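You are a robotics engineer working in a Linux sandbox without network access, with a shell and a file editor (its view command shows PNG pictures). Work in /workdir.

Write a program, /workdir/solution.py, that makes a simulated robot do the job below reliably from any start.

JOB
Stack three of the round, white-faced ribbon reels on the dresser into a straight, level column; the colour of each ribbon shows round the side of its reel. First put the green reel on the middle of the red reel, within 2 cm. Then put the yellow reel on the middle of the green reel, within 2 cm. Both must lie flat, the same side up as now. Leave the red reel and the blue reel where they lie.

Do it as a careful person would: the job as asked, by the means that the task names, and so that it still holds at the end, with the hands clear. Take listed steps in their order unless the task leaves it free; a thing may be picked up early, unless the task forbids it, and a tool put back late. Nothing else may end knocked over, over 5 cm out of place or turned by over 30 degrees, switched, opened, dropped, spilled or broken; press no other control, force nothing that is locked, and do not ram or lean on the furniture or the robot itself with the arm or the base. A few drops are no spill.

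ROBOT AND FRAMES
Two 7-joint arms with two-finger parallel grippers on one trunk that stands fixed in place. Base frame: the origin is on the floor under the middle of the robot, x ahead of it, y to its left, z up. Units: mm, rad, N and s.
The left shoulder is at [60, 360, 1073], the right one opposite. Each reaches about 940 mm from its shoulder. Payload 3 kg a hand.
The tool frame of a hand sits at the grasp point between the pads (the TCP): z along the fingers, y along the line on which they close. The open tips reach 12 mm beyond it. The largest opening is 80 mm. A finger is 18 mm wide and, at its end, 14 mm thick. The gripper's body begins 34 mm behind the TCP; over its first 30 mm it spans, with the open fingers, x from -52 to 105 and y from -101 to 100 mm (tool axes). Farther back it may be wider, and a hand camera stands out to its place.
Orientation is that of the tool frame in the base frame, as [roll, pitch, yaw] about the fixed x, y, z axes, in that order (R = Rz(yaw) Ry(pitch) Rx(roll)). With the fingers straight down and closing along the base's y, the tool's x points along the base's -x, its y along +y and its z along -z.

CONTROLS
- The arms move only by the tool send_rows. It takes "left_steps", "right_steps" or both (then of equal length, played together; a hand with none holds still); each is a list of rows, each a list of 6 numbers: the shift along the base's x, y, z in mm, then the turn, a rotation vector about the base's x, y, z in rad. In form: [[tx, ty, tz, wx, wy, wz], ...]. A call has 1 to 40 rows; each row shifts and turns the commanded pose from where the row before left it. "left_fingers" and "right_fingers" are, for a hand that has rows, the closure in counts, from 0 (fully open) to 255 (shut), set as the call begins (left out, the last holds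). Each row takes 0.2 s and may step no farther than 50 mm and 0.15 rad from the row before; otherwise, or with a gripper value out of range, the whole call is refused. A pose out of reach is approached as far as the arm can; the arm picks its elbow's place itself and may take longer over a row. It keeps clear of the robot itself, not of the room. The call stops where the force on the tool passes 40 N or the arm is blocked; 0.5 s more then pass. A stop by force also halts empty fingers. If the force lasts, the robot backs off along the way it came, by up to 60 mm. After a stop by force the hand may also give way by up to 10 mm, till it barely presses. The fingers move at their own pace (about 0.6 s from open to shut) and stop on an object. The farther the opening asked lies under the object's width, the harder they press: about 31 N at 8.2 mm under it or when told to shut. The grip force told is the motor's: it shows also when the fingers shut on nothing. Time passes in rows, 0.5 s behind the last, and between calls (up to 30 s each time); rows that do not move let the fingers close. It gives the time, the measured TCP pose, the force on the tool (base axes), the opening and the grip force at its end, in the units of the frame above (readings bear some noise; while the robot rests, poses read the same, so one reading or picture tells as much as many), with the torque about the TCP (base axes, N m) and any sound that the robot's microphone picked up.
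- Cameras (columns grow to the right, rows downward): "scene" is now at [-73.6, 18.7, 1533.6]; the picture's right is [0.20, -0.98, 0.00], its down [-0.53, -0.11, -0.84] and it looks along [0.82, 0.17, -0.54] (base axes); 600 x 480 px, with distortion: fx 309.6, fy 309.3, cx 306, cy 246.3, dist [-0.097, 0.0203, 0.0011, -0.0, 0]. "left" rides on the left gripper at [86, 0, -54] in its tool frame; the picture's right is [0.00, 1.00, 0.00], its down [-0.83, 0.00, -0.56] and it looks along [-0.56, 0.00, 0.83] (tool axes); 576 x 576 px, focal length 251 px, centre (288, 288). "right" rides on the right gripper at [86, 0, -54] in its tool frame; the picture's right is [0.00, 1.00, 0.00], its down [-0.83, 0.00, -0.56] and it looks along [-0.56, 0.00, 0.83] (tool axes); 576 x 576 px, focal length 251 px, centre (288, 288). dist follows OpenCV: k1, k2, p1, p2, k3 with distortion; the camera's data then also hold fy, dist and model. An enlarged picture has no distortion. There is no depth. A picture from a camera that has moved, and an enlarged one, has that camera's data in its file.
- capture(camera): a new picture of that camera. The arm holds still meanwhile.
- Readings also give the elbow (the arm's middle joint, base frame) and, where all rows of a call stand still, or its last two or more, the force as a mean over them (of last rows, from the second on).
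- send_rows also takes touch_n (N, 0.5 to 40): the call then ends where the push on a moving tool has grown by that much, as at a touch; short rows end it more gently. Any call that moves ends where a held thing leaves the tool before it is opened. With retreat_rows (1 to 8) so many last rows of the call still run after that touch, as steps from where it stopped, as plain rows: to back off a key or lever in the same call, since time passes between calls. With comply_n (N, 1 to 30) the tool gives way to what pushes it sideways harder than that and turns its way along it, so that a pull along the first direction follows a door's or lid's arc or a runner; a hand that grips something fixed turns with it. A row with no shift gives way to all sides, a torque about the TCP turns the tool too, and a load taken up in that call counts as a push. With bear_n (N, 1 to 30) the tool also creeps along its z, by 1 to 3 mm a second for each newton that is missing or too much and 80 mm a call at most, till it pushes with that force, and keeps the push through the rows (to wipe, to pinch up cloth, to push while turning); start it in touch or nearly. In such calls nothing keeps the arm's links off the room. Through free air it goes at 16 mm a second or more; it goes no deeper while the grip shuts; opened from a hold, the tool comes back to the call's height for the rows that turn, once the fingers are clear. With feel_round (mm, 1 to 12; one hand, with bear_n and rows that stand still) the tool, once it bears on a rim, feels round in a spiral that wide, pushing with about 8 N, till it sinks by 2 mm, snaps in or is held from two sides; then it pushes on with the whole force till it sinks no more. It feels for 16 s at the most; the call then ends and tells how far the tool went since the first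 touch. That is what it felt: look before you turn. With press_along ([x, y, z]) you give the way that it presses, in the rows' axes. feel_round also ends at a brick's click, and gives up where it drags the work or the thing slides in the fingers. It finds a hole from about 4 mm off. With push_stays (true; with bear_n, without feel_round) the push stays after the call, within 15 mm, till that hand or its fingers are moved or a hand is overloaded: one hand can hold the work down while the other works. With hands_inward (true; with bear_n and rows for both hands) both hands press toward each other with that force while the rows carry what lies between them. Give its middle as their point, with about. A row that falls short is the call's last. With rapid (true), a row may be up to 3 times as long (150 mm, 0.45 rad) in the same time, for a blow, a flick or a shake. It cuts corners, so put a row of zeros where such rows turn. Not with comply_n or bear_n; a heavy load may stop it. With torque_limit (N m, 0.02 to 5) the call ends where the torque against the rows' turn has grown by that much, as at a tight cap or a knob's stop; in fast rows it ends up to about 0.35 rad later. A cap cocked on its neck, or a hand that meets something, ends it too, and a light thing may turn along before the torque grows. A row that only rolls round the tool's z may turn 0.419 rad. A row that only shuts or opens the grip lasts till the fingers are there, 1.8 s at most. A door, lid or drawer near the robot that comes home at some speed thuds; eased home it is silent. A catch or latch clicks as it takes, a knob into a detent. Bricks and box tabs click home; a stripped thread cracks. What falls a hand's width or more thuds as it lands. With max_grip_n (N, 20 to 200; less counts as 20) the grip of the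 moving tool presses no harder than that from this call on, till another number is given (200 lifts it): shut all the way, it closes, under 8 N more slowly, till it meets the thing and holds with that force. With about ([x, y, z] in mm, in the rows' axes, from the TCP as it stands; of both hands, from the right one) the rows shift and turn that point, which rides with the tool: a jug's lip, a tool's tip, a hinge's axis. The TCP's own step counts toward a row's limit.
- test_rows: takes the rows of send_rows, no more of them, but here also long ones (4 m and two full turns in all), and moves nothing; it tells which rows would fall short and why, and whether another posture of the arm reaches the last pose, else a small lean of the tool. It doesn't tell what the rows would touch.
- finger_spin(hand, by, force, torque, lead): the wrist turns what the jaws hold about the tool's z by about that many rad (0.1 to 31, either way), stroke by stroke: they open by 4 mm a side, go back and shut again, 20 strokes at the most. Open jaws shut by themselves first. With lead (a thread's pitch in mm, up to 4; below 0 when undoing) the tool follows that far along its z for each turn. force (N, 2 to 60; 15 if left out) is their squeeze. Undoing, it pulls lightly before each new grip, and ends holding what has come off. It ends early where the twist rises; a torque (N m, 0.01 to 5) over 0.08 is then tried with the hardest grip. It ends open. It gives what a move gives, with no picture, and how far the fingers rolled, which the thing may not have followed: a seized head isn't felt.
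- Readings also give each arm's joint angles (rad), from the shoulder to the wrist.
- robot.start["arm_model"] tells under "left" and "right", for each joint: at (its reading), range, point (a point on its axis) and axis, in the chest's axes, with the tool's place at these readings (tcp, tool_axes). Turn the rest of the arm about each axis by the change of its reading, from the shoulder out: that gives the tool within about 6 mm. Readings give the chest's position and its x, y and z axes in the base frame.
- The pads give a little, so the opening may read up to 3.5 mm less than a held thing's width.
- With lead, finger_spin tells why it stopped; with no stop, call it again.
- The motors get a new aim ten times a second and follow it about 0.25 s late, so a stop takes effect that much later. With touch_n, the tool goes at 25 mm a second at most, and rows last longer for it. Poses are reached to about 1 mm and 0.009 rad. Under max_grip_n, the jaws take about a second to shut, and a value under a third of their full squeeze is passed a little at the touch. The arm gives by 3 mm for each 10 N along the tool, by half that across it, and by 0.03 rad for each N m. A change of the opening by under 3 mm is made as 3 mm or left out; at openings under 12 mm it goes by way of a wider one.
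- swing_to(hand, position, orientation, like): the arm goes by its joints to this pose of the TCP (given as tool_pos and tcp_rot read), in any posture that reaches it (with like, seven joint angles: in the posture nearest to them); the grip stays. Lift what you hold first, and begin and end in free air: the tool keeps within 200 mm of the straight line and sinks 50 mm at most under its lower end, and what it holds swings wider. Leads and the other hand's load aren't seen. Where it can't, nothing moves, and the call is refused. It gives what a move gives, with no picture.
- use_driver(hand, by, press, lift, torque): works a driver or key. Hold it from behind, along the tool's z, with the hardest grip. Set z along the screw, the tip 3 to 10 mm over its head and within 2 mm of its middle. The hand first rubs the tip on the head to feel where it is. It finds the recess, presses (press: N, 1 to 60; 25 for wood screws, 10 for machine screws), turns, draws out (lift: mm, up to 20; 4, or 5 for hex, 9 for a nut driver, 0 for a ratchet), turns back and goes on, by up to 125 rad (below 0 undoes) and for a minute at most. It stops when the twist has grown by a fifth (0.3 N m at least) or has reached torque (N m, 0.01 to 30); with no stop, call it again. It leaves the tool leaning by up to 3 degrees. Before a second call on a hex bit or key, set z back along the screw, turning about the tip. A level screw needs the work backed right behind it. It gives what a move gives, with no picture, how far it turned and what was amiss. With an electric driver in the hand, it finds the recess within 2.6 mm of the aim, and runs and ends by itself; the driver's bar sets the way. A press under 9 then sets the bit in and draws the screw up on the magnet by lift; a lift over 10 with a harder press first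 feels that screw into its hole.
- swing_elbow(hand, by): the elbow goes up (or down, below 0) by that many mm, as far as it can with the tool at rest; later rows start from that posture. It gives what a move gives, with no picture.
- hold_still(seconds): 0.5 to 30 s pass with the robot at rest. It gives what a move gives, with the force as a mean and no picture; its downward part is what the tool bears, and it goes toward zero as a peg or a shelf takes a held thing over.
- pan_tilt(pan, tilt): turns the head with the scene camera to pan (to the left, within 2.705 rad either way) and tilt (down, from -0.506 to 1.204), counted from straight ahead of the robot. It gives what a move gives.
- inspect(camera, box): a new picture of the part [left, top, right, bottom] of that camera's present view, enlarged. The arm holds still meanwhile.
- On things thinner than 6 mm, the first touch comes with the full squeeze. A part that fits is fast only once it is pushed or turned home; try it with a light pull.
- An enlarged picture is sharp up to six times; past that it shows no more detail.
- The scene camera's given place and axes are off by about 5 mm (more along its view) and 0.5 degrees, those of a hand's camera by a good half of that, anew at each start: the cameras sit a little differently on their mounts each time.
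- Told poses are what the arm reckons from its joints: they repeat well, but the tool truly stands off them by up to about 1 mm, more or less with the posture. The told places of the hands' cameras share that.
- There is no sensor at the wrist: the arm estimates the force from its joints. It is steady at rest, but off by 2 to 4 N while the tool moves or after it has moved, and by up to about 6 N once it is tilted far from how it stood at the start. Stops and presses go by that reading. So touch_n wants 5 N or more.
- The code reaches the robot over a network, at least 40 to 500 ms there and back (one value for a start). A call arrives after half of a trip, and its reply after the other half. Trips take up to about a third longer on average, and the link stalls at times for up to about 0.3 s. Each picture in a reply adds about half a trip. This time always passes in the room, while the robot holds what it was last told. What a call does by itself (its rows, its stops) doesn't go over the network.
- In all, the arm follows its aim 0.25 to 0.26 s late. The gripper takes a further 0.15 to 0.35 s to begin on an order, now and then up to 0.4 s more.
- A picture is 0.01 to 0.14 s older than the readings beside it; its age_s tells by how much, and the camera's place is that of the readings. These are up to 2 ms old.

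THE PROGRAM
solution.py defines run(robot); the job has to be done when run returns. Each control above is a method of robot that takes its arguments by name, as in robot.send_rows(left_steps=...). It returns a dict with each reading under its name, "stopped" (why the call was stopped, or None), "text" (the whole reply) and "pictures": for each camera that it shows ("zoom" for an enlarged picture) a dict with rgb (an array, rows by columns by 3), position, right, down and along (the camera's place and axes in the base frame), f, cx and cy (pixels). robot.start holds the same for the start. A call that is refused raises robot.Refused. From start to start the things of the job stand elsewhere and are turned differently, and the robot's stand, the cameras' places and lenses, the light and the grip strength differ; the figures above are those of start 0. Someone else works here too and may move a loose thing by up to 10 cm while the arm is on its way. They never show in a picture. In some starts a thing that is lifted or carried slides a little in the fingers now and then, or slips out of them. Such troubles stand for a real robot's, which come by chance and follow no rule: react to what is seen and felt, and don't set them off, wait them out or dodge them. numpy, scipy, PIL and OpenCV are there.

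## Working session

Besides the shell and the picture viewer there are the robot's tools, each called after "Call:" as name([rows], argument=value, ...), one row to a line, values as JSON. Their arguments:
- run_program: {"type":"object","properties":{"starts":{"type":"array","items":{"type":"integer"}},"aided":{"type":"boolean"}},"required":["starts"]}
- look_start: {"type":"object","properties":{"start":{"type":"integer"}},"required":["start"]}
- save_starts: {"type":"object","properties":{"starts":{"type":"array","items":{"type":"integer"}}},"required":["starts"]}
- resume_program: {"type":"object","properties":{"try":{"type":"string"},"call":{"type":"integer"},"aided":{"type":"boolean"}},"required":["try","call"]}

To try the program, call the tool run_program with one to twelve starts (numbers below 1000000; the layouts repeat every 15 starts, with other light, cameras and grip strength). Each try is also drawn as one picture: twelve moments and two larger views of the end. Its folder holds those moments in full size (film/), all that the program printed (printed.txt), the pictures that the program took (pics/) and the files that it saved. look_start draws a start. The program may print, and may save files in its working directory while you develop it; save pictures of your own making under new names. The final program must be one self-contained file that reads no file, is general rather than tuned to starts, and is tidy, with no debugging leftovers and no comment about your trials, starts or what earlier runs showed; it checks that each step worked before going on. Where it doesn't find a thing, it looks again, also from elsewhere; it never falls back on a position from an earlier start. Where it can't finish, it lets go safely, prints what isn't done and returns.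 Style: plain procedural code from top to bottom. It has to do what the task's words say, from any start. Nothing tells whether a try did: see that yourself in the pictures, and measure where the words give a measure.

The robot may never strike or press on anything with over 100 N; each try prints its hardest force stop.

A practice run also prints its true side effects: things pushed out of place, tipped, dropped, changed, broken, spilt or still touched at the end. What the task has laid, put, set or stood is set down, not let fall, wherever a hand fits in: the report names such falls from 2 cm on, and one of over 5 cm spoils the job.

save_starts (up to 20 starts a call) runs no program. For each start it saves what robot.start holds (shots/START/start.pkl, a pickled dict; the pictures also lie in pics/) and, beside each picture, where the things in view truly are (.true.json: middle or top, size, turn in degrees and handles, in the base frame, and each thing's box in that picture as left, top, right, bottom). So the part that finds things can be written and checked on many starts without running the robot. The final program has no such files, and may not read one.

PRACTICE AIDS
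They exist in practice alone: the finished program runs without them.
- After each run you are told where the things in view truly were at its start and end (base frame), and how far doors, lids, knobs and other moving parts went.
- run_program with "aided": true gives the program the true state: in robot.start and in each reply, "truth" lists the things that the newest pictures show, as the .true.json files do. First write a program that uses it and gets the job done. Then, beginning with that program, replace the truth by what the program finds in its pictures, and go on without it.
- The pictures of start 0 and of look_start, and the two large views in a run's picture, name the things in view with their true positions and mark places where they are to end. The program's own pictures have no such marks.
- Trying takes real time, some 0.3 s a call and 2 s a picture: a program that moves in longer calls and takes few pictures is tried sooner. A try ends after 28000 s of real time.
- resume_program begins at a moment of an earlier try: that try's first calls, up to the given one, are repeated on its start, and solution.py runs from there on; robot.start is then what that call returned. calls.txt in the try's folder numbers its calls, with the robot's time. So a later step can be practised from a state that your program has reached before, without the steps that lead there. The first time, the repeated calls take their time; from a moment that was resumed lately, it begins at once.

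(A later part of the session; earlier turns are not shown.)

Call:
run_program(starts=[120,121,122,123,124,125,126,127,128,129,130,131], aided=false)

```text
start 120: the program ran to its end; ended at 108 s after 71 calls; force stops 0; side effects: none; picture: runs/024_start120/film.png
truly, at the start (base frame, mm): ribbon reel middle [767.0, 254.0, 869.0], turned -31.0 degrees; ribbon reel middle [764.0, 140.0, 869.0], turned -140.0 degrees; ribbon reel middle [839.0, -32.0, 869.0], turned -34.0 degrees; spare gift tag middle [728.0, -151.0, 864.0], turned -5.0 degrees; spare gift tag middle [724.0, -148.0, 862.0], turned 0.0 degrees; spare gift tag middle [720.0, -145.0, 861.0], turned -10.0 degrees; spare gift tag middle [728.0, -21.0, 864.0], turned -5.0 degrees; spare gift tag middle [724.0, -18.0, 862.0], turned 0.0 degrees; spare gift tag middle [720.0, -15.0, 861.0], turned -10.0 degrees; ribbon reel middle [850.0, -155.0, 869.0], turned -90.0 degrees; pen middle [886.0, 85.0, 935.0], turned 29.0 degrees; pen middle [909.0, 72.0, 935.0], turned 91.0 degrees; pencil middle [883.0, 116.0, 949.0], turned -29.0 degrees; pencil middle [938.0, 85.0, 949.0], turned 150.0 degrees; marker pen middle [913.0, 117.0, 931.0], turned 17.0 degrees; pen pot middle [911.0, 100.0, 909.0], turned -90.0 degrees
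truly, at the end (base frame, mm): ribbon reel middle [764.0, 140.0, 887.0], turned -41.0 degrees; ribbon reel middle [764.0, 140.0, 869.0], turned -140.0 degrees; ribbon reel middle [763.0, 140.0, 905.0], turned -24.0 degrees; spare gift tag middle [728.0, -151.0, 864.0], turned -5.0 degrees; spare gift tag middle [724.0, -148.0, 862.0], turned 0.0 degrees; spare gift tag middle [720.0, -145.0, 861.0], turned -10.0 degrees; pencil middle [883.0, 116.0, 949.0], turned -29.0 degrees; spare gift tag middle [720.0, -15.0, 861.0], turned -10.0 degrees; spare gift tag middle [724.0, -18.0, 862.0], turned 0.0 degrees; spare gift tag middle [728.0, -21.0, 864.0], turned -5.0 degrees; pen middle [886.0, 85.0, 935.0], turned 29.0 degrees; marker pen middle [913.0, 117.0, 931.0], turned 17.0 degrees; pen middle [909.0, 72.0, 935.0], turned 91.0 degrees; pen middle [935.0, 114.0, 935.0], turned -152.0 degrees; pen pot middle [911.0, 100.0, 909.0], turned -90.0 degrees; pencil middle [938.0, 85.0, 949.0], turned 150.0 degrees
truly, parts that move: top left dresser drawer slides from 0 (shut) to 343 (open) mm: 0 at the start, 0 to 0 on the way, 0 at the end; second left dresser drawer slides from 0 (shut) to 343 (open) mm: 0 at the start, 0 to 0 on the way, 0 at the end; top right dresser drawer slides from 0 (shut) to 343 (open) mm: 0 at the start, 0 to 0 on the way, 0 at the end
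stack: the green reel, with the left hand
stack: the yellow reel, with the right hand
done: the green reel lies on the red one, 1 mm off its middle
done: the yellow reel lies on the green one, 2 mm off its middle

start 121: the program ran to its end; ended at 99 s after 71 calls; force stops 0; side effects: none; picture: runs/024_start121/film.png
truly, at the start (base frame, mm): ribbon reel middle [778.0, 93.0, 869.0], turned -91.0 degrees; ribbon reel middle [660.0, 37.0, 869.0], turned -12.0 degrees; ribbon reel middle [861.0, -133.0, 869.0], turned 29.0 degrees; spare gift tag middle [761.0, -220.0, 861.0], turned -10.0 degrees; spare gift tag middle [765.0, -223.0, 862.0], turned 0.0 degrees; spare gift tag middle [769.0, -226.0, 864.0], turned -5.0 degrees; spare gift tag middle [769.0, -96.0, 864.0], turned -5.0 degrees; spare gift tag middle [765.0, -93.0, 862.0], turned 0.0 degrees; spare gift tag middle [761.0, -90.0, 861.0], turned -10.0 degrees; ribbon reel middle [891.0, -230.0, 869.0], turned -90.0 degrees; pencil middle [883.0, 116.0, 949.0], turned -29.0 degrees; pen middle [886.0, 85.0, 935.0], turned 29.0 degrees; top right dresser drawer middle [761.0, -274.0, 735.0], slid to 0.0 (shut 0.0, open 343.0); marker pen middle [913.0, 117.0, 931.0], turned 17.0 degrees; pen middle [909.0, 72.0, 935.0], turned 91.0 degrees; pen middle [935.0, 114.0, 935.0], turned -152.0 degrees
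truly, at the end (base frame, mm): ribbon reel middle [659.0, 37.0, 887.0], turned -98.0 degrees; ribbon reel middle [660.0, 37.0, 869.0], turned -12.0 degrees; ribbon reel middle [660.0, 37.0, 905.0], turned 75.0 degrees; spare gift tag middle [761.0, -220.0, 861.0], turned -10.0 degrees; spare gift tag middle [765.0, -223.0, 862.0], turned 0.0 degrees; spare gift tag middle [769.0, -226.0, 864.0], turned -5.0 degrees; pencil middle [883.0, 116.0, 949.0], turned -29.0 degrees; pen middle [886.0, 85.0, 935.0], turned 29.0 degrees; marker pen middle [913.0, 117.0, 931.0], turned 17.0 degrees; spare gift tag middle [769.0, -96.0, 864.0], turned -5.0 degrees; spare gift tag middle [765.0, -93.0, 862.0], turned 0.0 degrees; spare gift tag middle [761.0, -90.0, 861.0], turned -10.0 degrees; pen middle [909.0, 72.0, 935.0], turned 91.0 degrees; pen middle [935.0, 114.0, 935.0], turned -152.0 degrees; pen pot middle [911.0, 100.0, 909.0], turned -90.0 degrees; pencil middle [938.0, 84.0, 949.0], turned 150.0 degrees
truly, parts that move: top right dresser drawer slides from 0 (shut) to 343 (open) mm: 0 at the start, 0 to 0 on the way, 0 at the end; top left dresser drawer slides from 0 (shut) to 343 (open) mm: 0 at the start, 0 to 0 on the way, 0 at the end
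stack: the green reel, with the left hand
stack: the yellow reel, with the right hand
done: the green reel lies on the red one, 1 mm off its middle
done: the yellow reel lies on the green one, 1 mm off its middle

start 122: the program ran to its end; ended at 77 s after 71 calls; force stops 0; side effects: none; picture: runs/024_start122/film.png
truly, at the start (base frame, mm): ribbon reel middle [627.0, 175.0, 869.0], turned 0.0 degrees; ribbon reel middle [653.0, 56.0, 869.0], turned 41.0 degrees; ribbon reel middle [771.0, -35.0, 869.0], turned 176.0 degrees; spare gift tag middle [678.0, -161.0, 864.0], turned -5.0 degrees; spare gift tag middle [674.0, -158.0, 862.0], turned 0.0 degrees; spare gift tag middle [670.0, -155.0, 861.0], turned -10.0 degrees; ribbon reel middle [800.0, -165.0, 869.0], turned -90.0 degrees; spare gift tag middle [678.0, -31.0, 864.0], turned -5.0 degrees; spare gift tag middle [674.0, -28.0, 862.0], turned 0.0 degrees; spare gift tag middle [670.0, -25.0, 861.0], turned -10.0 degrees; top right dresser drawer middle [711.0, -274.0, 735.0], slid to 0.0 (shut 0.0, open 343.0); pencil middle [833.0, 116.0, 949.0], turned -29.0 degrees; ruler middle [920.0, -150.0, 861.0], turned -88.0 degrees; pen middle [836.0, 85.0, 935.0], turned 29.0 degrees; marker pen middle [863.0, 117.0, 931.0], turned 17.0 degrees; pen middle [859.0, 72.0, 935.0], turned 91.0 degrees
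truly, at the end (base frame, mm): ribbon reel middle [654.0, 56.0, 887.0], turned -8.0 degrees; ribbon reel middle [653.0, 56.0, 869.0], turned 41.0 degrees; ribbon reel middle [655.0, 58.0, 905.0], turned -174.0 degrees; pencil middle [833.0, 116.0, 949.0], turned -29.0 degrees; spare gift tag middle [678.0, -161.0, 864.0], turned -5.0 degrees; spare gift tag middle [674.0, -158.0, 862.0], turned 0.0 degrees; spare gift tag middle [670.0, -155.0, 861.0], turned -10.0 degrees; pen middle [836.0, 85.0, 935.0], turned 29.0 degrees; marker pen middle [863.0, 117.0, 931.0], turned 17.0 degrees; spare gift tag middle [670.0, -25.0, 861.0], turned -10.0 degrees; spare gift tag middle [674.0, -28.0, 862.0], turned 0.0 degrees; spare gift tag middle [678.0, -31.0, 864.0], turned -5.0 degrees; pen middle [859.0, 72.0, 935.0], turned 91.0 degrees; pen middle [885.0, 114.0, 935.0], turned -152.0 degrees; pen pot middle [861.0, 100.0, 909.0], turned -90.0 degrees; pencil middle [888.0, 84.0, 949.0], turned 150.0 degrees
truly, parts that move: top right dresser drawer slides from 0 (shut) to 343 (open) mm: 0 at the start, 0 to 0 on the way, 0 at the end; top left dresser drawer slides from 0 (shut) to 343 (open) mm: 0 at the start, 0 to 0 on the way, 0 at the end
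stack: the green reel, with the left hand
stack: the yellow reel, with the right hand
done: the green reel lies on the red one, 0 mm off its middle
done: the yellow reel lies on the green one, 2 mm off its middle

start 123: the program ran to its end; ended at 113 s after 79 calls; force stops 0; side effects: none; picture: runs/024_start123/film.png
truly, at the start (base frame, mm): ribbon reel middle [611.0, 241.0, 869.0], turned -109.0 degrees; ribbon reel middle [658.0, 59.0, 869.0], turned 90.0 degrees; ribbon reel middle [846.0, -152.0, 869.0], turned -36.0 degrees; spare gift tag middle [600.0, -176.0, 864.0], turned -5.0 degrees; spare gift tag middle [596.0, -173.0, 862.0], turned 0.0 degrees; spare gift tag middle [592.0, -170.0, 861.0], turned -10.0 degrees; ribbon reel middle [722.0, -180.0, 869.0], turned -90.0 degrees; spare gift tag middle [600.0, -46.0, 864.0], turned -5.0 degrees; spare gift tag middle [596.0, -43.0, 862.0], turned 0.0 degrees; spare gift tag middle [592.0, -40.0, 861.0], turned -10.0 degrees; pencil middle [833.0, 166.0, 949.0], turned -29.0 degrees; pen middle [836.0, 135.0, 935.0], turned 29.0 degrees; marker pen middle [863.0, 167.0, 931.0], turned 17.0 degrees; pen middle [859.0, 122.0, 935.0], turned 91.0 degrees; top right dresser drawer middle [711.0, -224.0, 735.0], slid to 0.0 (shut 0.0, open 343.0); pen middle [885.0, 164.0, 935.0], turned -152.0 degrees
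truly, at the end (base frame, mm): ribbon reel middle [657.0, 60.0, 887.0], turned -123.0 degrees; ribbon reel middle [658.0, 59.0, 869.0], turned 90.0 degrees; ribbon reel middle [657.0, 60.0, 905.0], turned -16.0 degrees; spare gift tag middle [600.0, -176.0, 864.0], turned -5.0 degrees; spare gift tag middle [596.0, -173.0, 862.0], turned 0.0 degrees; spare gift tag middle [592.0, -170.0, 861.0], turned -10.0 degrees; pencil middle [833.0, 166.0, 949.0], turned -29.0 degrees; pen middle [836.0, 135.0, 935.0], turned 29.0 degrees; ribbon reel middle [722.0, -180.0, 869.0], turned -90.0 degrees; marker pen middle [863.0, 167.0, 931.0], turned 17.0 degrees; pen middle [859.0, 122.0, 935.0], turned 91.0 degrees; spare gift tag middle [592.0, -40.0, 861.0], turned -10.0 degrees; spare gift tag middle [596.0, -43.0, 862.0], turned 0.0 degrees; spare gift tag middle [600.0, -46.0, 864.0], turned -5.0 degrees; pen middle [885.0, 164.0, 935.0], turned -152.0 degrees; pen pot middle [861.0, 150.0, 909.0], turned -90.0 degrees
truly, parts that move: top right dresser drawer slides from 0 (shut) to 343 (open) mm: 0 at the start, 0 to 0 on the way, 0 at the end; top left dresser drawer slides from 0 (shut) to 343 (open) mm: 0 at the start, 0 to 0 on the way, 0 at the end
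stack: the green reel, with the left hand
stack: the yellow reel, with the right hand
done: the green reel lies on the red one, 1 mm off its middle
done: the yellow reel lies on the green one, 1 mm off its middle

start 124: the program ran to its end; ended at 77 s after 68 calls; force stops 0; side effects: none; picture: runs/024_start124/film.png
truly, at the start (base frame, mm): ribbon reel middle [659.0, 253.0, 869.0], turned -168.0 degrees; ribbon reel middle [711.0, -72.0, 869.0], turned 51.0 degrees; ribbon reel middle [824.0, -195.0, 869.0], turned 176.0 degrees; spare gift tag middle [678.0, -287.0, 864.0], turned -5.0 degrees; spare gift tag middle [674.0, -284.0, 862.0], turned 0.0 degrees; spare gift tag middle [670.0, -281.0, 861.0], turned -10.0 degrees; spare gift tag middle [678.0, -157.0, 864.0], turned -5.0 degrees; spare gift tag middle [674.0, -154.0, 862.0], turned 0.0 degrees; spare gift tag middle [670.0, -151.0, 861.0], turned -10.0 degrees; ribbon reel middle [800.0, -291.0, 869.0], turned -90.0 degrees; pencil middle [833.0, 116.0, 949.0], turned -29.0 degrees; pen middle [836.0, 85.0, 935.0], turned 29.0 degrees; marker pen middle [863.0, 117.0, 931.0], turned 17.0 degrees; pen middle [885.0, 114.0, 935.0], turned -152.0 degrees; pen middle [859.0, 72.0, 935.0], turned 91.0 degrees; pencil middle [888.0, 84.0, 949.0], turned 150.0 degrees
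truly, at the end (base frame, mm): ribbon reel middle [712.0, -73.0, 887.0], turned 169.0 degrees; ribbon reel middle [711.0, -72.0, 869.0], turned 51.0 degrees; ribbon reel middle [713.0, -73.0, 905.0], turned 172.0 degrees; spare gift tag middle [670.0, -281.0, 861.0], turned -10.0 degrees; spare gift tag middle [674.0, -284.0, 862.0], turned 0.0 degrees; spare gift tag middle [678.0, -287.0, 864.0], turned -5.0 degrees; pencil middle [833.0, 116.0, 949.0], turned -29.0 degrees; spare gift tag middle [678.0, -157.0, 864.0], turned -5.0 degrees; spare gift tag middle [674.0, -154.0, 862.0], turned 0.0 degrees; spare gift tag middle [670.0, -151.0, 861.0], turned -10.0 degrees; pen middle [836.0, 85.0, 935.0], turned 29.0 degrees; ribbon reel middle [800.0, -291.0, 869.0], turned -90.0 degrees; marker pen middle [863.0, 117.0, 931.0], turned 17.0 degrees; pen middle [859.0, 72.0, 935.0], turned 91.0 degrees; pen middle [885.0, 114.0, 935.0], turned -152.0 degrees; pen pot middle [861.0, 100.0, 909.0], turned -90.0 degrees
truly, parts that move: top left dresser drawer slides from 0 (shut) to 343 (open) mm: 0 at the start, 0 to 0 on the way, 0 at the end; top right dresser drawer slides from 0 (shut) to 343 (open) mm: 0 at the start, 0 to 0 on the way, 0 at the end
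stack: the green reel, with the left hand
stack: the yellow reel, with the right hand
done: the green reel lies on the red one, 1 mm off its middle
done: the yellow reel lies on the green one, 1 mm off its middle

start 125: the program ran to its end; ended at 84 s after 74 calls; force stops 0; side effects: none; picture: runs/024_start125/film.png
truly, at the start (base frame, mm): ribbon reel middle [667.0, 105.0, 869.0], turned -128.0 degrees; ribbon reel middle [807.0, -59.0, 869.0], turned 78.0 degrees; ribbon reel middle [864.0, -217.0, 869.0], turned -113.0 degrees; pencil middle [883.0, 116.0, 949.0], turned -29.0 degrees; spare gift tag middle [720.0, -329.0, 861.0], turned -10.0 degrees; spare gift tag middle [720.0, -199.0, 861.0], turned -10.0 degrees; spare gift tag middle [724.0, -332.0, 862.0], turned 0.0 degrees; spare gift tag middle [724.0, -202.0, 862.0], turned 0.0 degrees; spare gift tag middle [728.0, -205.0, 864.0], turned -5.0 degrees; spare gift tag middle [728.0, -335.0, 864.0], turned -5.0 degrees; pen middle [886.0, 85.0, 935.0], turned 29.0 degrees; marker pen middle [913.0, 117.0, 931.0], turned 17.0 degrees; pen middle [935.0, 114.0, 935.0], turned -152.0 degrees; pen middle [909.0, 72.0, 935.0], turned 91.0 degrees; pen pot middle [911.0, 100.0, 909.0], turned -90.0 degrees; pencil middle [938.0, 84.0, 949.0], turned 150.0 degrees
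truly, at the end (base frame, mm): ribbon reel middle [806.0, -58.0, 887.0], turned -133.0 degrees; ribbon reel middle [807.0, -59.0, 869.0], turned 78.0 degrees; ribbon reel middle [803.0, -57.0, 905.0], turned -101.0 degrees; spare gift tag middle [720.0, -329.0, 861.0], turned -10.0 degrees; spare gift tag middle [724.0, -332.0, 862.0], turned 0.0 degrees; spare gift tag middle [728.0, -335.0, 864.0], turned -5.0 degrees; spare gift tag middle [724.0, -202.0, 862.0], turned 0.0 degrees; spare gift tag middle [728.0, -205.0, 864.0], turned -5.0 degrees; spare gift tag middle [720.0, -199.0, 861.0], turned -10.0 degrees; pencil middle [883.0, 116.0, 949.0], turned -29.0 degrees; pen middle [886.0, 85.0, 935.0], turned 29.0 degrees; ribbon reel middle [850.0, -339.0, 869.0], turned -90.0 degrees; marker pen middle [913.0, 117.0, 931.0], turned 17.0 degrees; pen middle [909.0, 72.0, 935.0], turned 91.0 degrees; pen middle [935.0, 114.0, 935.0], turned -152.0 degrees; pen pot middle [911.0, 100.0, 909.0], turned -90.0 degrees
truly, parts that move: top left dresser drawer slides from 0 (shut) to 343 (open) mm: 0 at the start, 0 to 0 on the way, 0 at the end; top right dresser drawer slides from 0 (shut) to 343 (open) mm: 0 at the start, 0 to 0 on the way, 0 at the end
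stack: the green reel, with the left hand
stack: the yellow reel, with the right hand
done: the green reel lies on the red one, 3 mm off its middle
done: the yellow reel lies on the green one, 3 mm off its middle

start 126: the program ran to its end; ended at 97 s after 75 calls; force stops 0; side effects: none; picture: runs/024_start126/film.png
truly, at the start (base frame, mm): ribbon reel middle [629.0, 252.0, 869.0], turned -109.0 degrees; ribbon reel middle [749.0, 158.0, 869.0], turned 28.0 degrees; ribbon reel middle [844.0, -13.0, 869.0], turned 125.0 degrees; spare gift tag middle [728.0, -117.0, 864.0], turned -5.0 degrees; spare gift tag middle [724.0, -114.0, 862.0], turned 0.0 degrees; spare gift tag middle [720.0, -111.0, 861.0], turned -10.0 degrees; spare gift tag middle [728.0, 13.0, 864.0], turned -5.0 degrees; spare gift tag middle [724.0, 16.0, 862.0], turned 0.0 degrees; spare gift tag middle [720.0, 19.0, 861.0], turned -10.0 degrees; ribbon reel middle [850.0, -121.0, 869.0], turned -90.0 degrees; pencil middle [883.0, 166.0, 949.0], turned -29.0 degrees; pen middle [886.0, 135.0, 935.0], turned 29.0 degrees; marker pen middle [913.0, 167.0, 931.0], turned 17.0 degrees; pen middle [909.0, 122.0, 935.0], turned 91.0 degrees; pen pot middle [911.0, 150.0, 909.0], turned -90.0 degrees; pen middle [935.0, 164.0, 935.0], turned -152.0 degrees
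truly, at the end (base frame, mm): ribbon reel middle [748.0, 158.0, 887.0], turned -115.0 degrees; ribbon reel middle [749.0, 158.0, 869.0], turned 28.0 degrees; ribbon reel middle [750.0, 157.0, 905.0], turned 134.0 degrees; spare gift tag middle [720.0, 19.0, 861.0], turned -10.0 degrees; pencil middle [883.0, 166.0, 949.0], turned -29.0 degrees; spare gift tag middle [724.0, 16.0, 862.0], turned 0.0 degrees; spare gift tag middle [728.0, 13.0, 864.0], turned -5.0 degrees; pen middle [886.0, 135.0, 935.0], turned 29.0 degrees; spare gift tag middle [728.0, -117.0, 864.0], turned -5.0 degrees; spare gift tag middle [724.0, -114.0, 862.0], turned 0.0 degrees; spare gift tag middle [720.0, -111.0, 861.0], turned -10.0 degrees; marker pen middle [913.0, 167.0, 931.0], turned 17.0 degrees; pen middle [909.0, 122.0, 935.0], turned 91.0 degrees; pen pot middle [911.0, 150.0, 909.0], turned -90.0 degrees; pen middle [935.0, 164.0, 935.0], turned -152.0 degrees; pencil middle [938.0, 134.0, 949.0], turned 150.0 degrees
truly, parts that move: top left dresser drawer slides from 0 (shut) to 343 (open) mm: 0 at the start, 0 to 0 on the way, 0 at the end; second left dresser drawer slides from 0 (shut) to 343 (open) mm: 0 at the start, 0 to 0 on the way, 0 at the end
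stack: the green reel, with the left hand
stack: the yellow reel, with the left hand
done: the green reel lies on the red one, 2 mm off its middle
done: the yellow reel lies on the green one, 2 mm off its middle

start 127: the program ran to its end; ended at 128 s after 85 calls; force stops 0; side effects: none; picture: runs/024_start127/film.png
truly, at the start (base frame, mm): ribbon reel middle [826.0, 92.0, 869.0], turned -67.0 degrees; ribbon reel middle [807.0, -24.0, 869.0], turned -12.0 degrees; ribbon reel middle [915.0, -218.0, 869.0], turned -14.0 degrees; spare gift tag middle [770.0, -302.0, 861.0], turned -10.0 degrees; spare gift tag middle [774.0, -305.0, 862.0], turned 0.0 degrees; spare gift tag middle [778.0, -308.0, 864.0], turned -5.0 degrees; spare gift tag middle [770.0, -172.0, 861.0], turned -10.0 degrees; spare gift tag middle [774.0, -175.0, 862.0], turned 0.0 degrees; spare gift tag middle [778.0, -178.0, 864.0], turned -5.0 degrees; pencil middle [933.0, 116.0, 949.0], turned -29.0 degrees
truly, at the end (base frame, mm): ribbon reel middle [805.0, -23.0, 887.0], turned -73.0 degrees; ribbon reel middle [806.0, -24.0, 869.0], turned -13.0 degrees; ribbon reel middle [805.0, -25.0, 905.0], turned -23.0 degrees; spare gift tag middle [770.0, -302.0, 861.0], turned -10.0 degrees; spare gift tag middle [774.0, -305.0, 862.0], turned 0.0 degrees; spare gift tag middle [778.0, -308.0, 864.0], turned -5.0 degrees; spare gift tag middle [770.0, -172.0, 861.0], turned -10.0 degrees; spare gift tag middle [774.0, -175.0, 862.0], turned 0.0 degrees; spare gift tag middle [778.0, -178.0, 864.0], turned -5.0 degrees; pencil middle [933.0, 116.0, 949.0], turned -29.0 degrees; pen middle [936.0, 85.0, 935.0], turned 29.0 degrees; ribbon reel middle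 [900.0, -312.0, 869.0], turned -90.0 degrees
truly, parts that move: top left dresser drawer slides from 0 (shut) to 343 (open) mm: 0 at the start, 0 to 0 on the way, 0 at the end; second left dresser drawer slides from 0 (shut) to 343 (open) mm: 0 at the start, 0 to 0 on the way, 0 at the end; top right dresser drawer slides from 0 (shut) to 343 (open) mm: 0 at the start, 0 to 0 on the way, 0 at the end
stack: the green reel, with the left hand
the green reel is not to be seen where it was
stack: the green reel, with the left hand
stack: the yellow reel, with the right hand
done: the green reel lies on the red one, 2 mm off its middle
done: the yellow reel lies on the green one, 2 mm off its middle

start 128: the program ran to its end; ended at 84 s after 71 calls; force stops 0; side effects: none; picture: runs/024_start128/film.png
truly, at the start (base frame, mm): ribbon reel middle [693.0, 176.0, 869.0], turned 89.0 degrees; ribbon reel middle [722.0, 88.0, 869.0], turned 111.0 degrees; ribbon reel middle [844.0, -128.0, 869.0], turned 84.0 degrees; spare gift tag middle [674.0, -286.0, 862.0], turned 0.0 degrees; spare gift tag middle [678.0, -289.0, 864.0], turned -5.0 degrees; spare gift tag middle [670.0, -283.0, 861.0], turned -10.0 degrees; spare gift tag middle [678.0, -159.0, 864.0], turned -5.0 degrees; spare gift tag middle [674.0, -156.0, 862.0], turned 0.0 degrees; spare gift tag middle [670.0, -153.0, 861.0], turned -10.0 degrees; ribbon reel middle [800.0, -293.0, 869.0], turned -90.0 degrees; top right dresser drawer middle [711.0, -224.0, 735.0], slid to 0.0 (shut 0.0, open 343.0); pencil middle [833.0, 166.0, 949.0], turned -29.0 degrees; pen middle [836.0, 135.0, 935.0], turned 29.0 degrees; ruler middle [920.0, -100.0, 861.0], turned -88.0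 degrees; marker pen middle [863.0, 167.0, 931.0], turned 17.0 degrees; top left dresser drawer middle [711.0, 144.0, 735.0], slid to 0.0 (shut 0.0, open 343.0)
truly, at the end (base frame, mm): ribbon reel middle [723.0, 88.0, 887.0], turned 91.0 degrees; ribbon reel middle [722.0, 88.0, 869.0], turned 111.0 degrees; ribbon reel middle [723.0, 89.0, 905.0], turned 102.0 degrees; spare gift tag middle [670.0, -283.0, 861.0], turned -10.0 degrees; spare gift tag middle [674.0, -286.0, 862.0], turned 0.0 degrees; spare gift tag middle [678.0, -289.0, 864.0], turned -5.0 degrees; pencil middle [833.0, 166.0, 949.0], turned -29.0 degrees; pen middle [836.0, 135.0, 935.0], turned 29.0 degrees; spare gift tag middle [678.0, -159.0, 864.0], turned -5.0 degrees; spare gift tag middle [674.0, -156.0, 862.0], turned 0.0 degrees; spare gift tag middle [670.0, -153.0, 861.0], turned -10.0 degrees; marker pen middle [863.0, 167.0, 931.0], turned 17.0 degrees; pen middle [859.0, 122.0, 935.0], turned 91.0 degrees; ribbon reel middle [800.0, -293.0, 869.0], turned -90.0 degrees; pen middle [885.0, 164.0, 935.0], turned -152.0 degrees; pen pot middle [861.0, 150.0, 909.0], turned -90.0 degrees
truly, parts that move: top right dresser drawer slides from 0 (shut) to 343 (open) mm: 0 at the start, 0 to 0 on the way, 0 at the end; top left dresser drawer slides from 0 (shut) to 343 (open) mm: 0 at the start, 0 to 0 on the way, 0 at the end; second left dresser drawer slides from 0 (shut) to 343 (open) mm: 0 at the start, 0 to 0 on the way, 0 at the end
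stack: the green reel, with the left hand
stack: the yellow reel, with the right hand
done: the green reel lies on the red one, 0 mm off its middle
done: the yellow reel lies on the green one, 1 mm off its middle

start 129: the program ran to its end; ended at 79 s after 66 calls; force stops 0; side effects: none; picture: runs/024_start129/film.png
truly, at the start (base frame, mm): ribbon reel middle [808.0, 107.0, 869.0], turned 23.0 degrees; ribbon reel middle [749.0, -24.0, 869.0], turned 65.0 degrees; ribbon reel middle [870.0, -121.0, 869.0], turned -172.0 degrees; spare gift tag middle [720.0, -243.0, 861.0], turned -10.0 degrees; spare gift tag middle [724.0, -246.0, 862.0], turned 0.0 degrees; spare gift tag middle [728.0, -249.0, 864.0], turned -5.0 degrees; spare gift tag middle [728.0, -119.0, 864.0], turned -5.0 degrees; spare gift tag middle [724.0, -116.0, 862.0], turned 0.0 degrees; spare gift tag middle [720.0, -113.0, 861.0], turned -10.0 degrees; pencil middle [883.0, 166.0, 949.0], turned -29.0 degrees; pen middle [886.0, 135.0, 935.0], turned 29.0 degrees; pen middle [909.0, 122.0, 935.0], turned 91.0 degrees; marker pen middle [913.0, 167.0, 931.0], turned 17.0 degrees; ribbon reel middle [850.0, -253.0, 869.0], turned -90.0 degrees; pen pot middle [911.0, 150.0, 909.0], turned -90.0 degrees; pen middle [935.0, 164.0, 935.0], turned -152.0 degrees
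truly, at the end (base frame, mm): ribbon reel middle [749.0, -23.0, 887.0], turned -11.0 degrees; ribbon reel middle [749.0, -24.0, 869.0], turned 65.0 degrees; ribbon reel middle [750.0, -22.0, 905.0], turned -163.0 degrees; spare gift tag middle [720.0, -243.0, 861.0], turned -10.0 degrees; spare gift tag middle [724.0, -246.0, 862.0], turned 0.0 degrees; spare gift tag middle [728.0, -249.0, 864.0], turned -5.0 degrees; pencil middle [883.0, 166.0, 949.0], turned -29.0 degrees; pen middle [886.0, 135.0, 935.0], turned 29.0 degrees; spare gift tag middle [728.0, -119.0, 864.0], turned -5.0 degrees; spare gift tag middle [724.0, -116.0, 862.0], turned 0.0 degrees; spare gift tag middle [720.0, -113.0, 861.0], turned -10.0 degrees; marker pen middle [913.0, 167.0, 931.0], turned 17.0 degrees; pen middle [909.0, 122.0, 935.0], turned 91.0 degrees; ribbon reel middle [850.0, -253.0, 869.0], turned -90.0 degrees; pen pot middle [911.0, 150.0, 909.0], turned -90.0 degrees; pen middle [935.0, 164.0, 935.0], turned -152.0 degrees
truly, parts that move: top left dresser drawer slides from 0 (shut) to 343 (open) mm: 0 at the start, 0 to 0 on the way, 0 at the end; second left dresser drawer slides from 0 (shut) to 343 (open) mm: 0 at the start, 0 to 0 on the way, 0 at the end; top right dresser drawer slides from 0 (shut) to 343 (open) mm: 0 at the start, 0 to 0 on the way, 0 at the end
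stack: the green reel, with the left hand
stack: the yellow reel, with the right hand
done: the green reel lies on the red one, 1 mm off its middle
done: the yellow reel lies on the green one, 2 mm off its middle

start 130: the program ran to its end; ended at 89 s after 79 calls; force stops 0; side effects: none; picture: runs/024_start130/film.png
truly, at the start (base frame, mm): ribbon reel middle [632.0, 246.0, 869.0], turned 17.0 degrees; ribbon reel middle [774.0, 166.0, 869.0], turned -48.0 degrees; ribbon reel middle [859.0, -64.0, 869.0], turned -30.0 degrees; spare gift tag middle [720.0, -179.0, 861.0], turned -10.0 degrees; spare gift tag middle [724.0, -182.0, 862.0], turned 0.0 degrees; spare gift tag middle [728.0, -185.0, 864.0], turned -5.0 degrees; spare gift tag middle [720.0, -49.0, 861.0], turned -10.0 degrees; spare gift tag middle [724.0, -52.0, 862.0], turned 0.0 degrees; spare gift tag middle [728.0, -55.0, 864.0], turned -5.0 degrees; ribbon reel middle [850.0, -189.0, 869.0], turned -90.0 degrees
truly, at the end (base frame, mm): ribbon reel middle [774.0, 167.0, 887.0], turned 12.0 degrees; ribbon reel middle [774.0, 166.0, 869.0], turned -48.0 degrees; ribbon reel middle [773.0, 166.0, 905.0], turned -14.0 degrees; spare gift tag middle [728.0, -185.0, 864.0], turned -5.0 degrees; spare gift tag middle [724.0, -182.0, 862.0], turned 0.0 degrees; spare gift tag middle [720.0, -179.0, 861.0], turned -10.0 degrees; pencil middle [883.0, 116.0, 949.0], turned -29.0 degrees; pen middle [886.0, 85.0, 935.0], turned 29.0 degrees; spare gift tag middle [720.0, -49.0, 861.0], turned -10.0 degrees; spare gift tag middle [724.0, -52.0, 862.0], turned 0.0 degrees; spare gift tag middle [728.0, -55.0, 864.0], turned -5.0 degrees; marker pen middle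 [913.0, 117.0, 931.0], turned 17.0 degrees; pen middle [909.0, 72.0, 935.0], turned 91.0 degrees; pen middle [935.0, 114.0, 935.0], turned -152.0 degrees; ribbon reel middle [850.0, -189.0, 869.0], turned -90.0 degrees; pen pot middle [911.0, 100.0, 909.0], turned -90.0 degrees
truly, parts that move: top left dresser drawer slides from 0 (shut) to 343 (open) mm: 0 at the start, 0 to 0 on the way, 0 at the end; top right dresser drawer slides from 0 (shut) to 343 (open) mm: 0 at the start, 0 to 0 on the way, 0 at the end; second left dresser drawer slides from 0 (shut) to 343 (open) mm: 0 at the start, 0 to 0 on the way, 0 at the end
stack: the green reel, with the left hand
stack: the yellow reel, with the right hand
done: the green reel lies on the red one, 1 mm off its middle
done: the yellow reel lies on the green one, 2 mm off its middle

start 131: the program ran to its end; ended at 126 s after 88 calls; force stops 0; side effects: none; picture: runs/024_start131/film.png
truly, at the start (base frame, mm): ribbon reel middle [734.0, 119.0, 869.0], turned -120.0 degrees; ribbon reel middle [707.0, -11.0, 869.0], turned 89.0 degrees; ribbon reel middle [776.0, -124.0, 869.0], turned -168.0 degrees; spare gift tag middle [670.0, -204.0, 861.0], turned -10.0 degrees; spare gift tag middle [674.0, -207.0, 862.0], turned 0.0 degrees; spare gift tag middle [678.0, -210.0, 864.0], turned -5.0 degrees; spare gift tag middle [670.0, -334.0, 861.0], turned -10.0 degrees; spare gift tag middle [674.0, -337.0, 862.0], turned 0.0 degrees; spare gift tag middle [678.0, -340.0, 864.0], turned -5.0 degrees; pencil middle [833.0, 116.0, 949.0], turned -29.0 degrees; pen middle [836.0, 85.0, 935.0], turned 29.0 degrees; ribbon reel middle [800.0, -344.0, 869.0], turned -90.0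 degrees; marker pen middle [863.0, 117.0, 931.0], turned 17.0 degrees; pen middle [859.0, 72.0, 935.0], turned 91.0 degrees; top right dresser drawer middle [711.0, -274.0, 735.0], slid to 0.0 (shut 0.0, open 343.0); pen middle [885.0, 114.0, 935.0], turned -152.0 degrees
truly, at the end (base frame, mm): ribbon reel middle [707.0, -11.0, 887.0], turned -129.0 degrees; ribbon reel middle [707.0, -11.0, 869.0], turned 89.0 degrees; ribbon reel middle [708.0, -10.0, 905.0], turned -159.0 degrees; spare gift tag middle [670.0, -334.0, 861.0], turned -10.0 degrees; spare gift tag middle [674.0, -337.0, 862.0], turned 0.0 degrees; spare gift tag middle [678.0, -340.0, 864.0], turned -5.0 degrees; spare gift tag middle [678.0, -210.0, 864.0], turned -5.0 degrees; spare gift tag middle [674.0, -207.0, 862.0], turned 0.0 degrees; spare gift tag middle [670.0, -204.0, 861.0], turned -10.0 degrees; pencil middle [833.0, 116.0, 949.0], turned -29.0 degrees; pen middle [836.0, 85.0, 935.0], turned 29.0 degrees; ribbon reel middle [800.0, -344.0, 869.0], turned -90.0 degrees; marker pen middle [863.0, 117.0, 931.0], turned 17.0 degrees; pen middle [859.0, 72.0, 935.0], turned 91.0 degrees; pen middle [885.0, 114.0, 935.0], turned -152.0 degrees; pen pot middle [861.0, 100.0, 909.0], turned -90.0 degrees
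truly, parts that move: top right dresser drawer slides from 0 (shut) to 343 (open) mm: 0 at the start, 0 to 0 on the way, 0 at the end; top left dresser drawer slides from 0 (shut) to 343 (open) mm: 0 at the start, 0 to 0 on the way, 0 at the end
stack: the green reel, with the left hand
stack: the yellow reel, with the right hand
the yellow reel is not to be seen where it was
stack: the yellow reel, with the right hand
done: the green reel lies on the red one, 0 mm off its middle
done: the yellow reel lies on the green one, 2 mm off its middle
```

View /workdir/runs/024_start131/film.png

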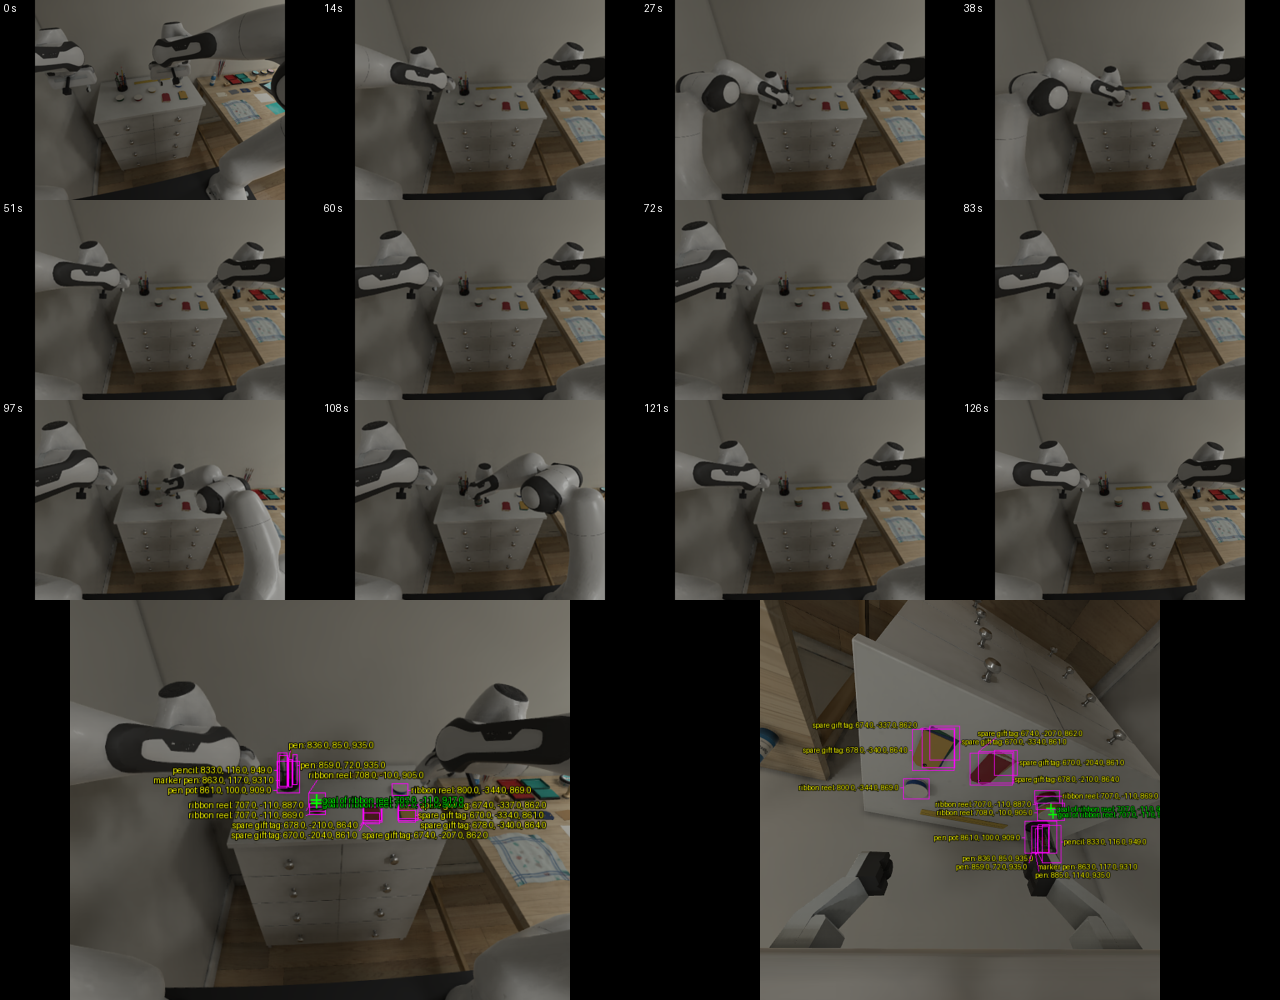

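```bash
cd /workdir && cmp solution.py runs/024_start131/solution.py && cmp solution.py runs/021_start108/solution.py && echo same; grep -nE "^(import|from) |open\(|imread|imwrite|truth|pickle|json|sleep" solution.py; grep -hvE "^(stack|done):" runs/021_*/printed.txt runs/024_*/printed.txt | sort | uniq -c; grep -lvE "^(stack|done):" runs/021_*/printed.txt runs/024_*/printed.txt
```

```text
same
13:import itertools
15:import cv2
16:import numpy as np
17:from scipy.optimize import least_squares
18:from scipy.spatial.transform import Rotation
19:from scipy.special import expit
      1 the fingers did not get hold of the yellow reel
      3 the green reel is not to be seen where it was
      1 the left hand stopped in row 6 (left hand): the held thing left the tool; the commanded pose is now the measured one
      1 the yellow reel is not to be seen where it was
      2 the yellow reel lies where this hand can't grip it
runs/021_start108/printed.txt
runs/021_start111/printed.txt
runs/021_start113/printed.txt
runs/021_start114/printed.txt
runs/021_start117/printed.txt
runs/024_start127/printed.txt
runs/024_start131/printed.txt
```

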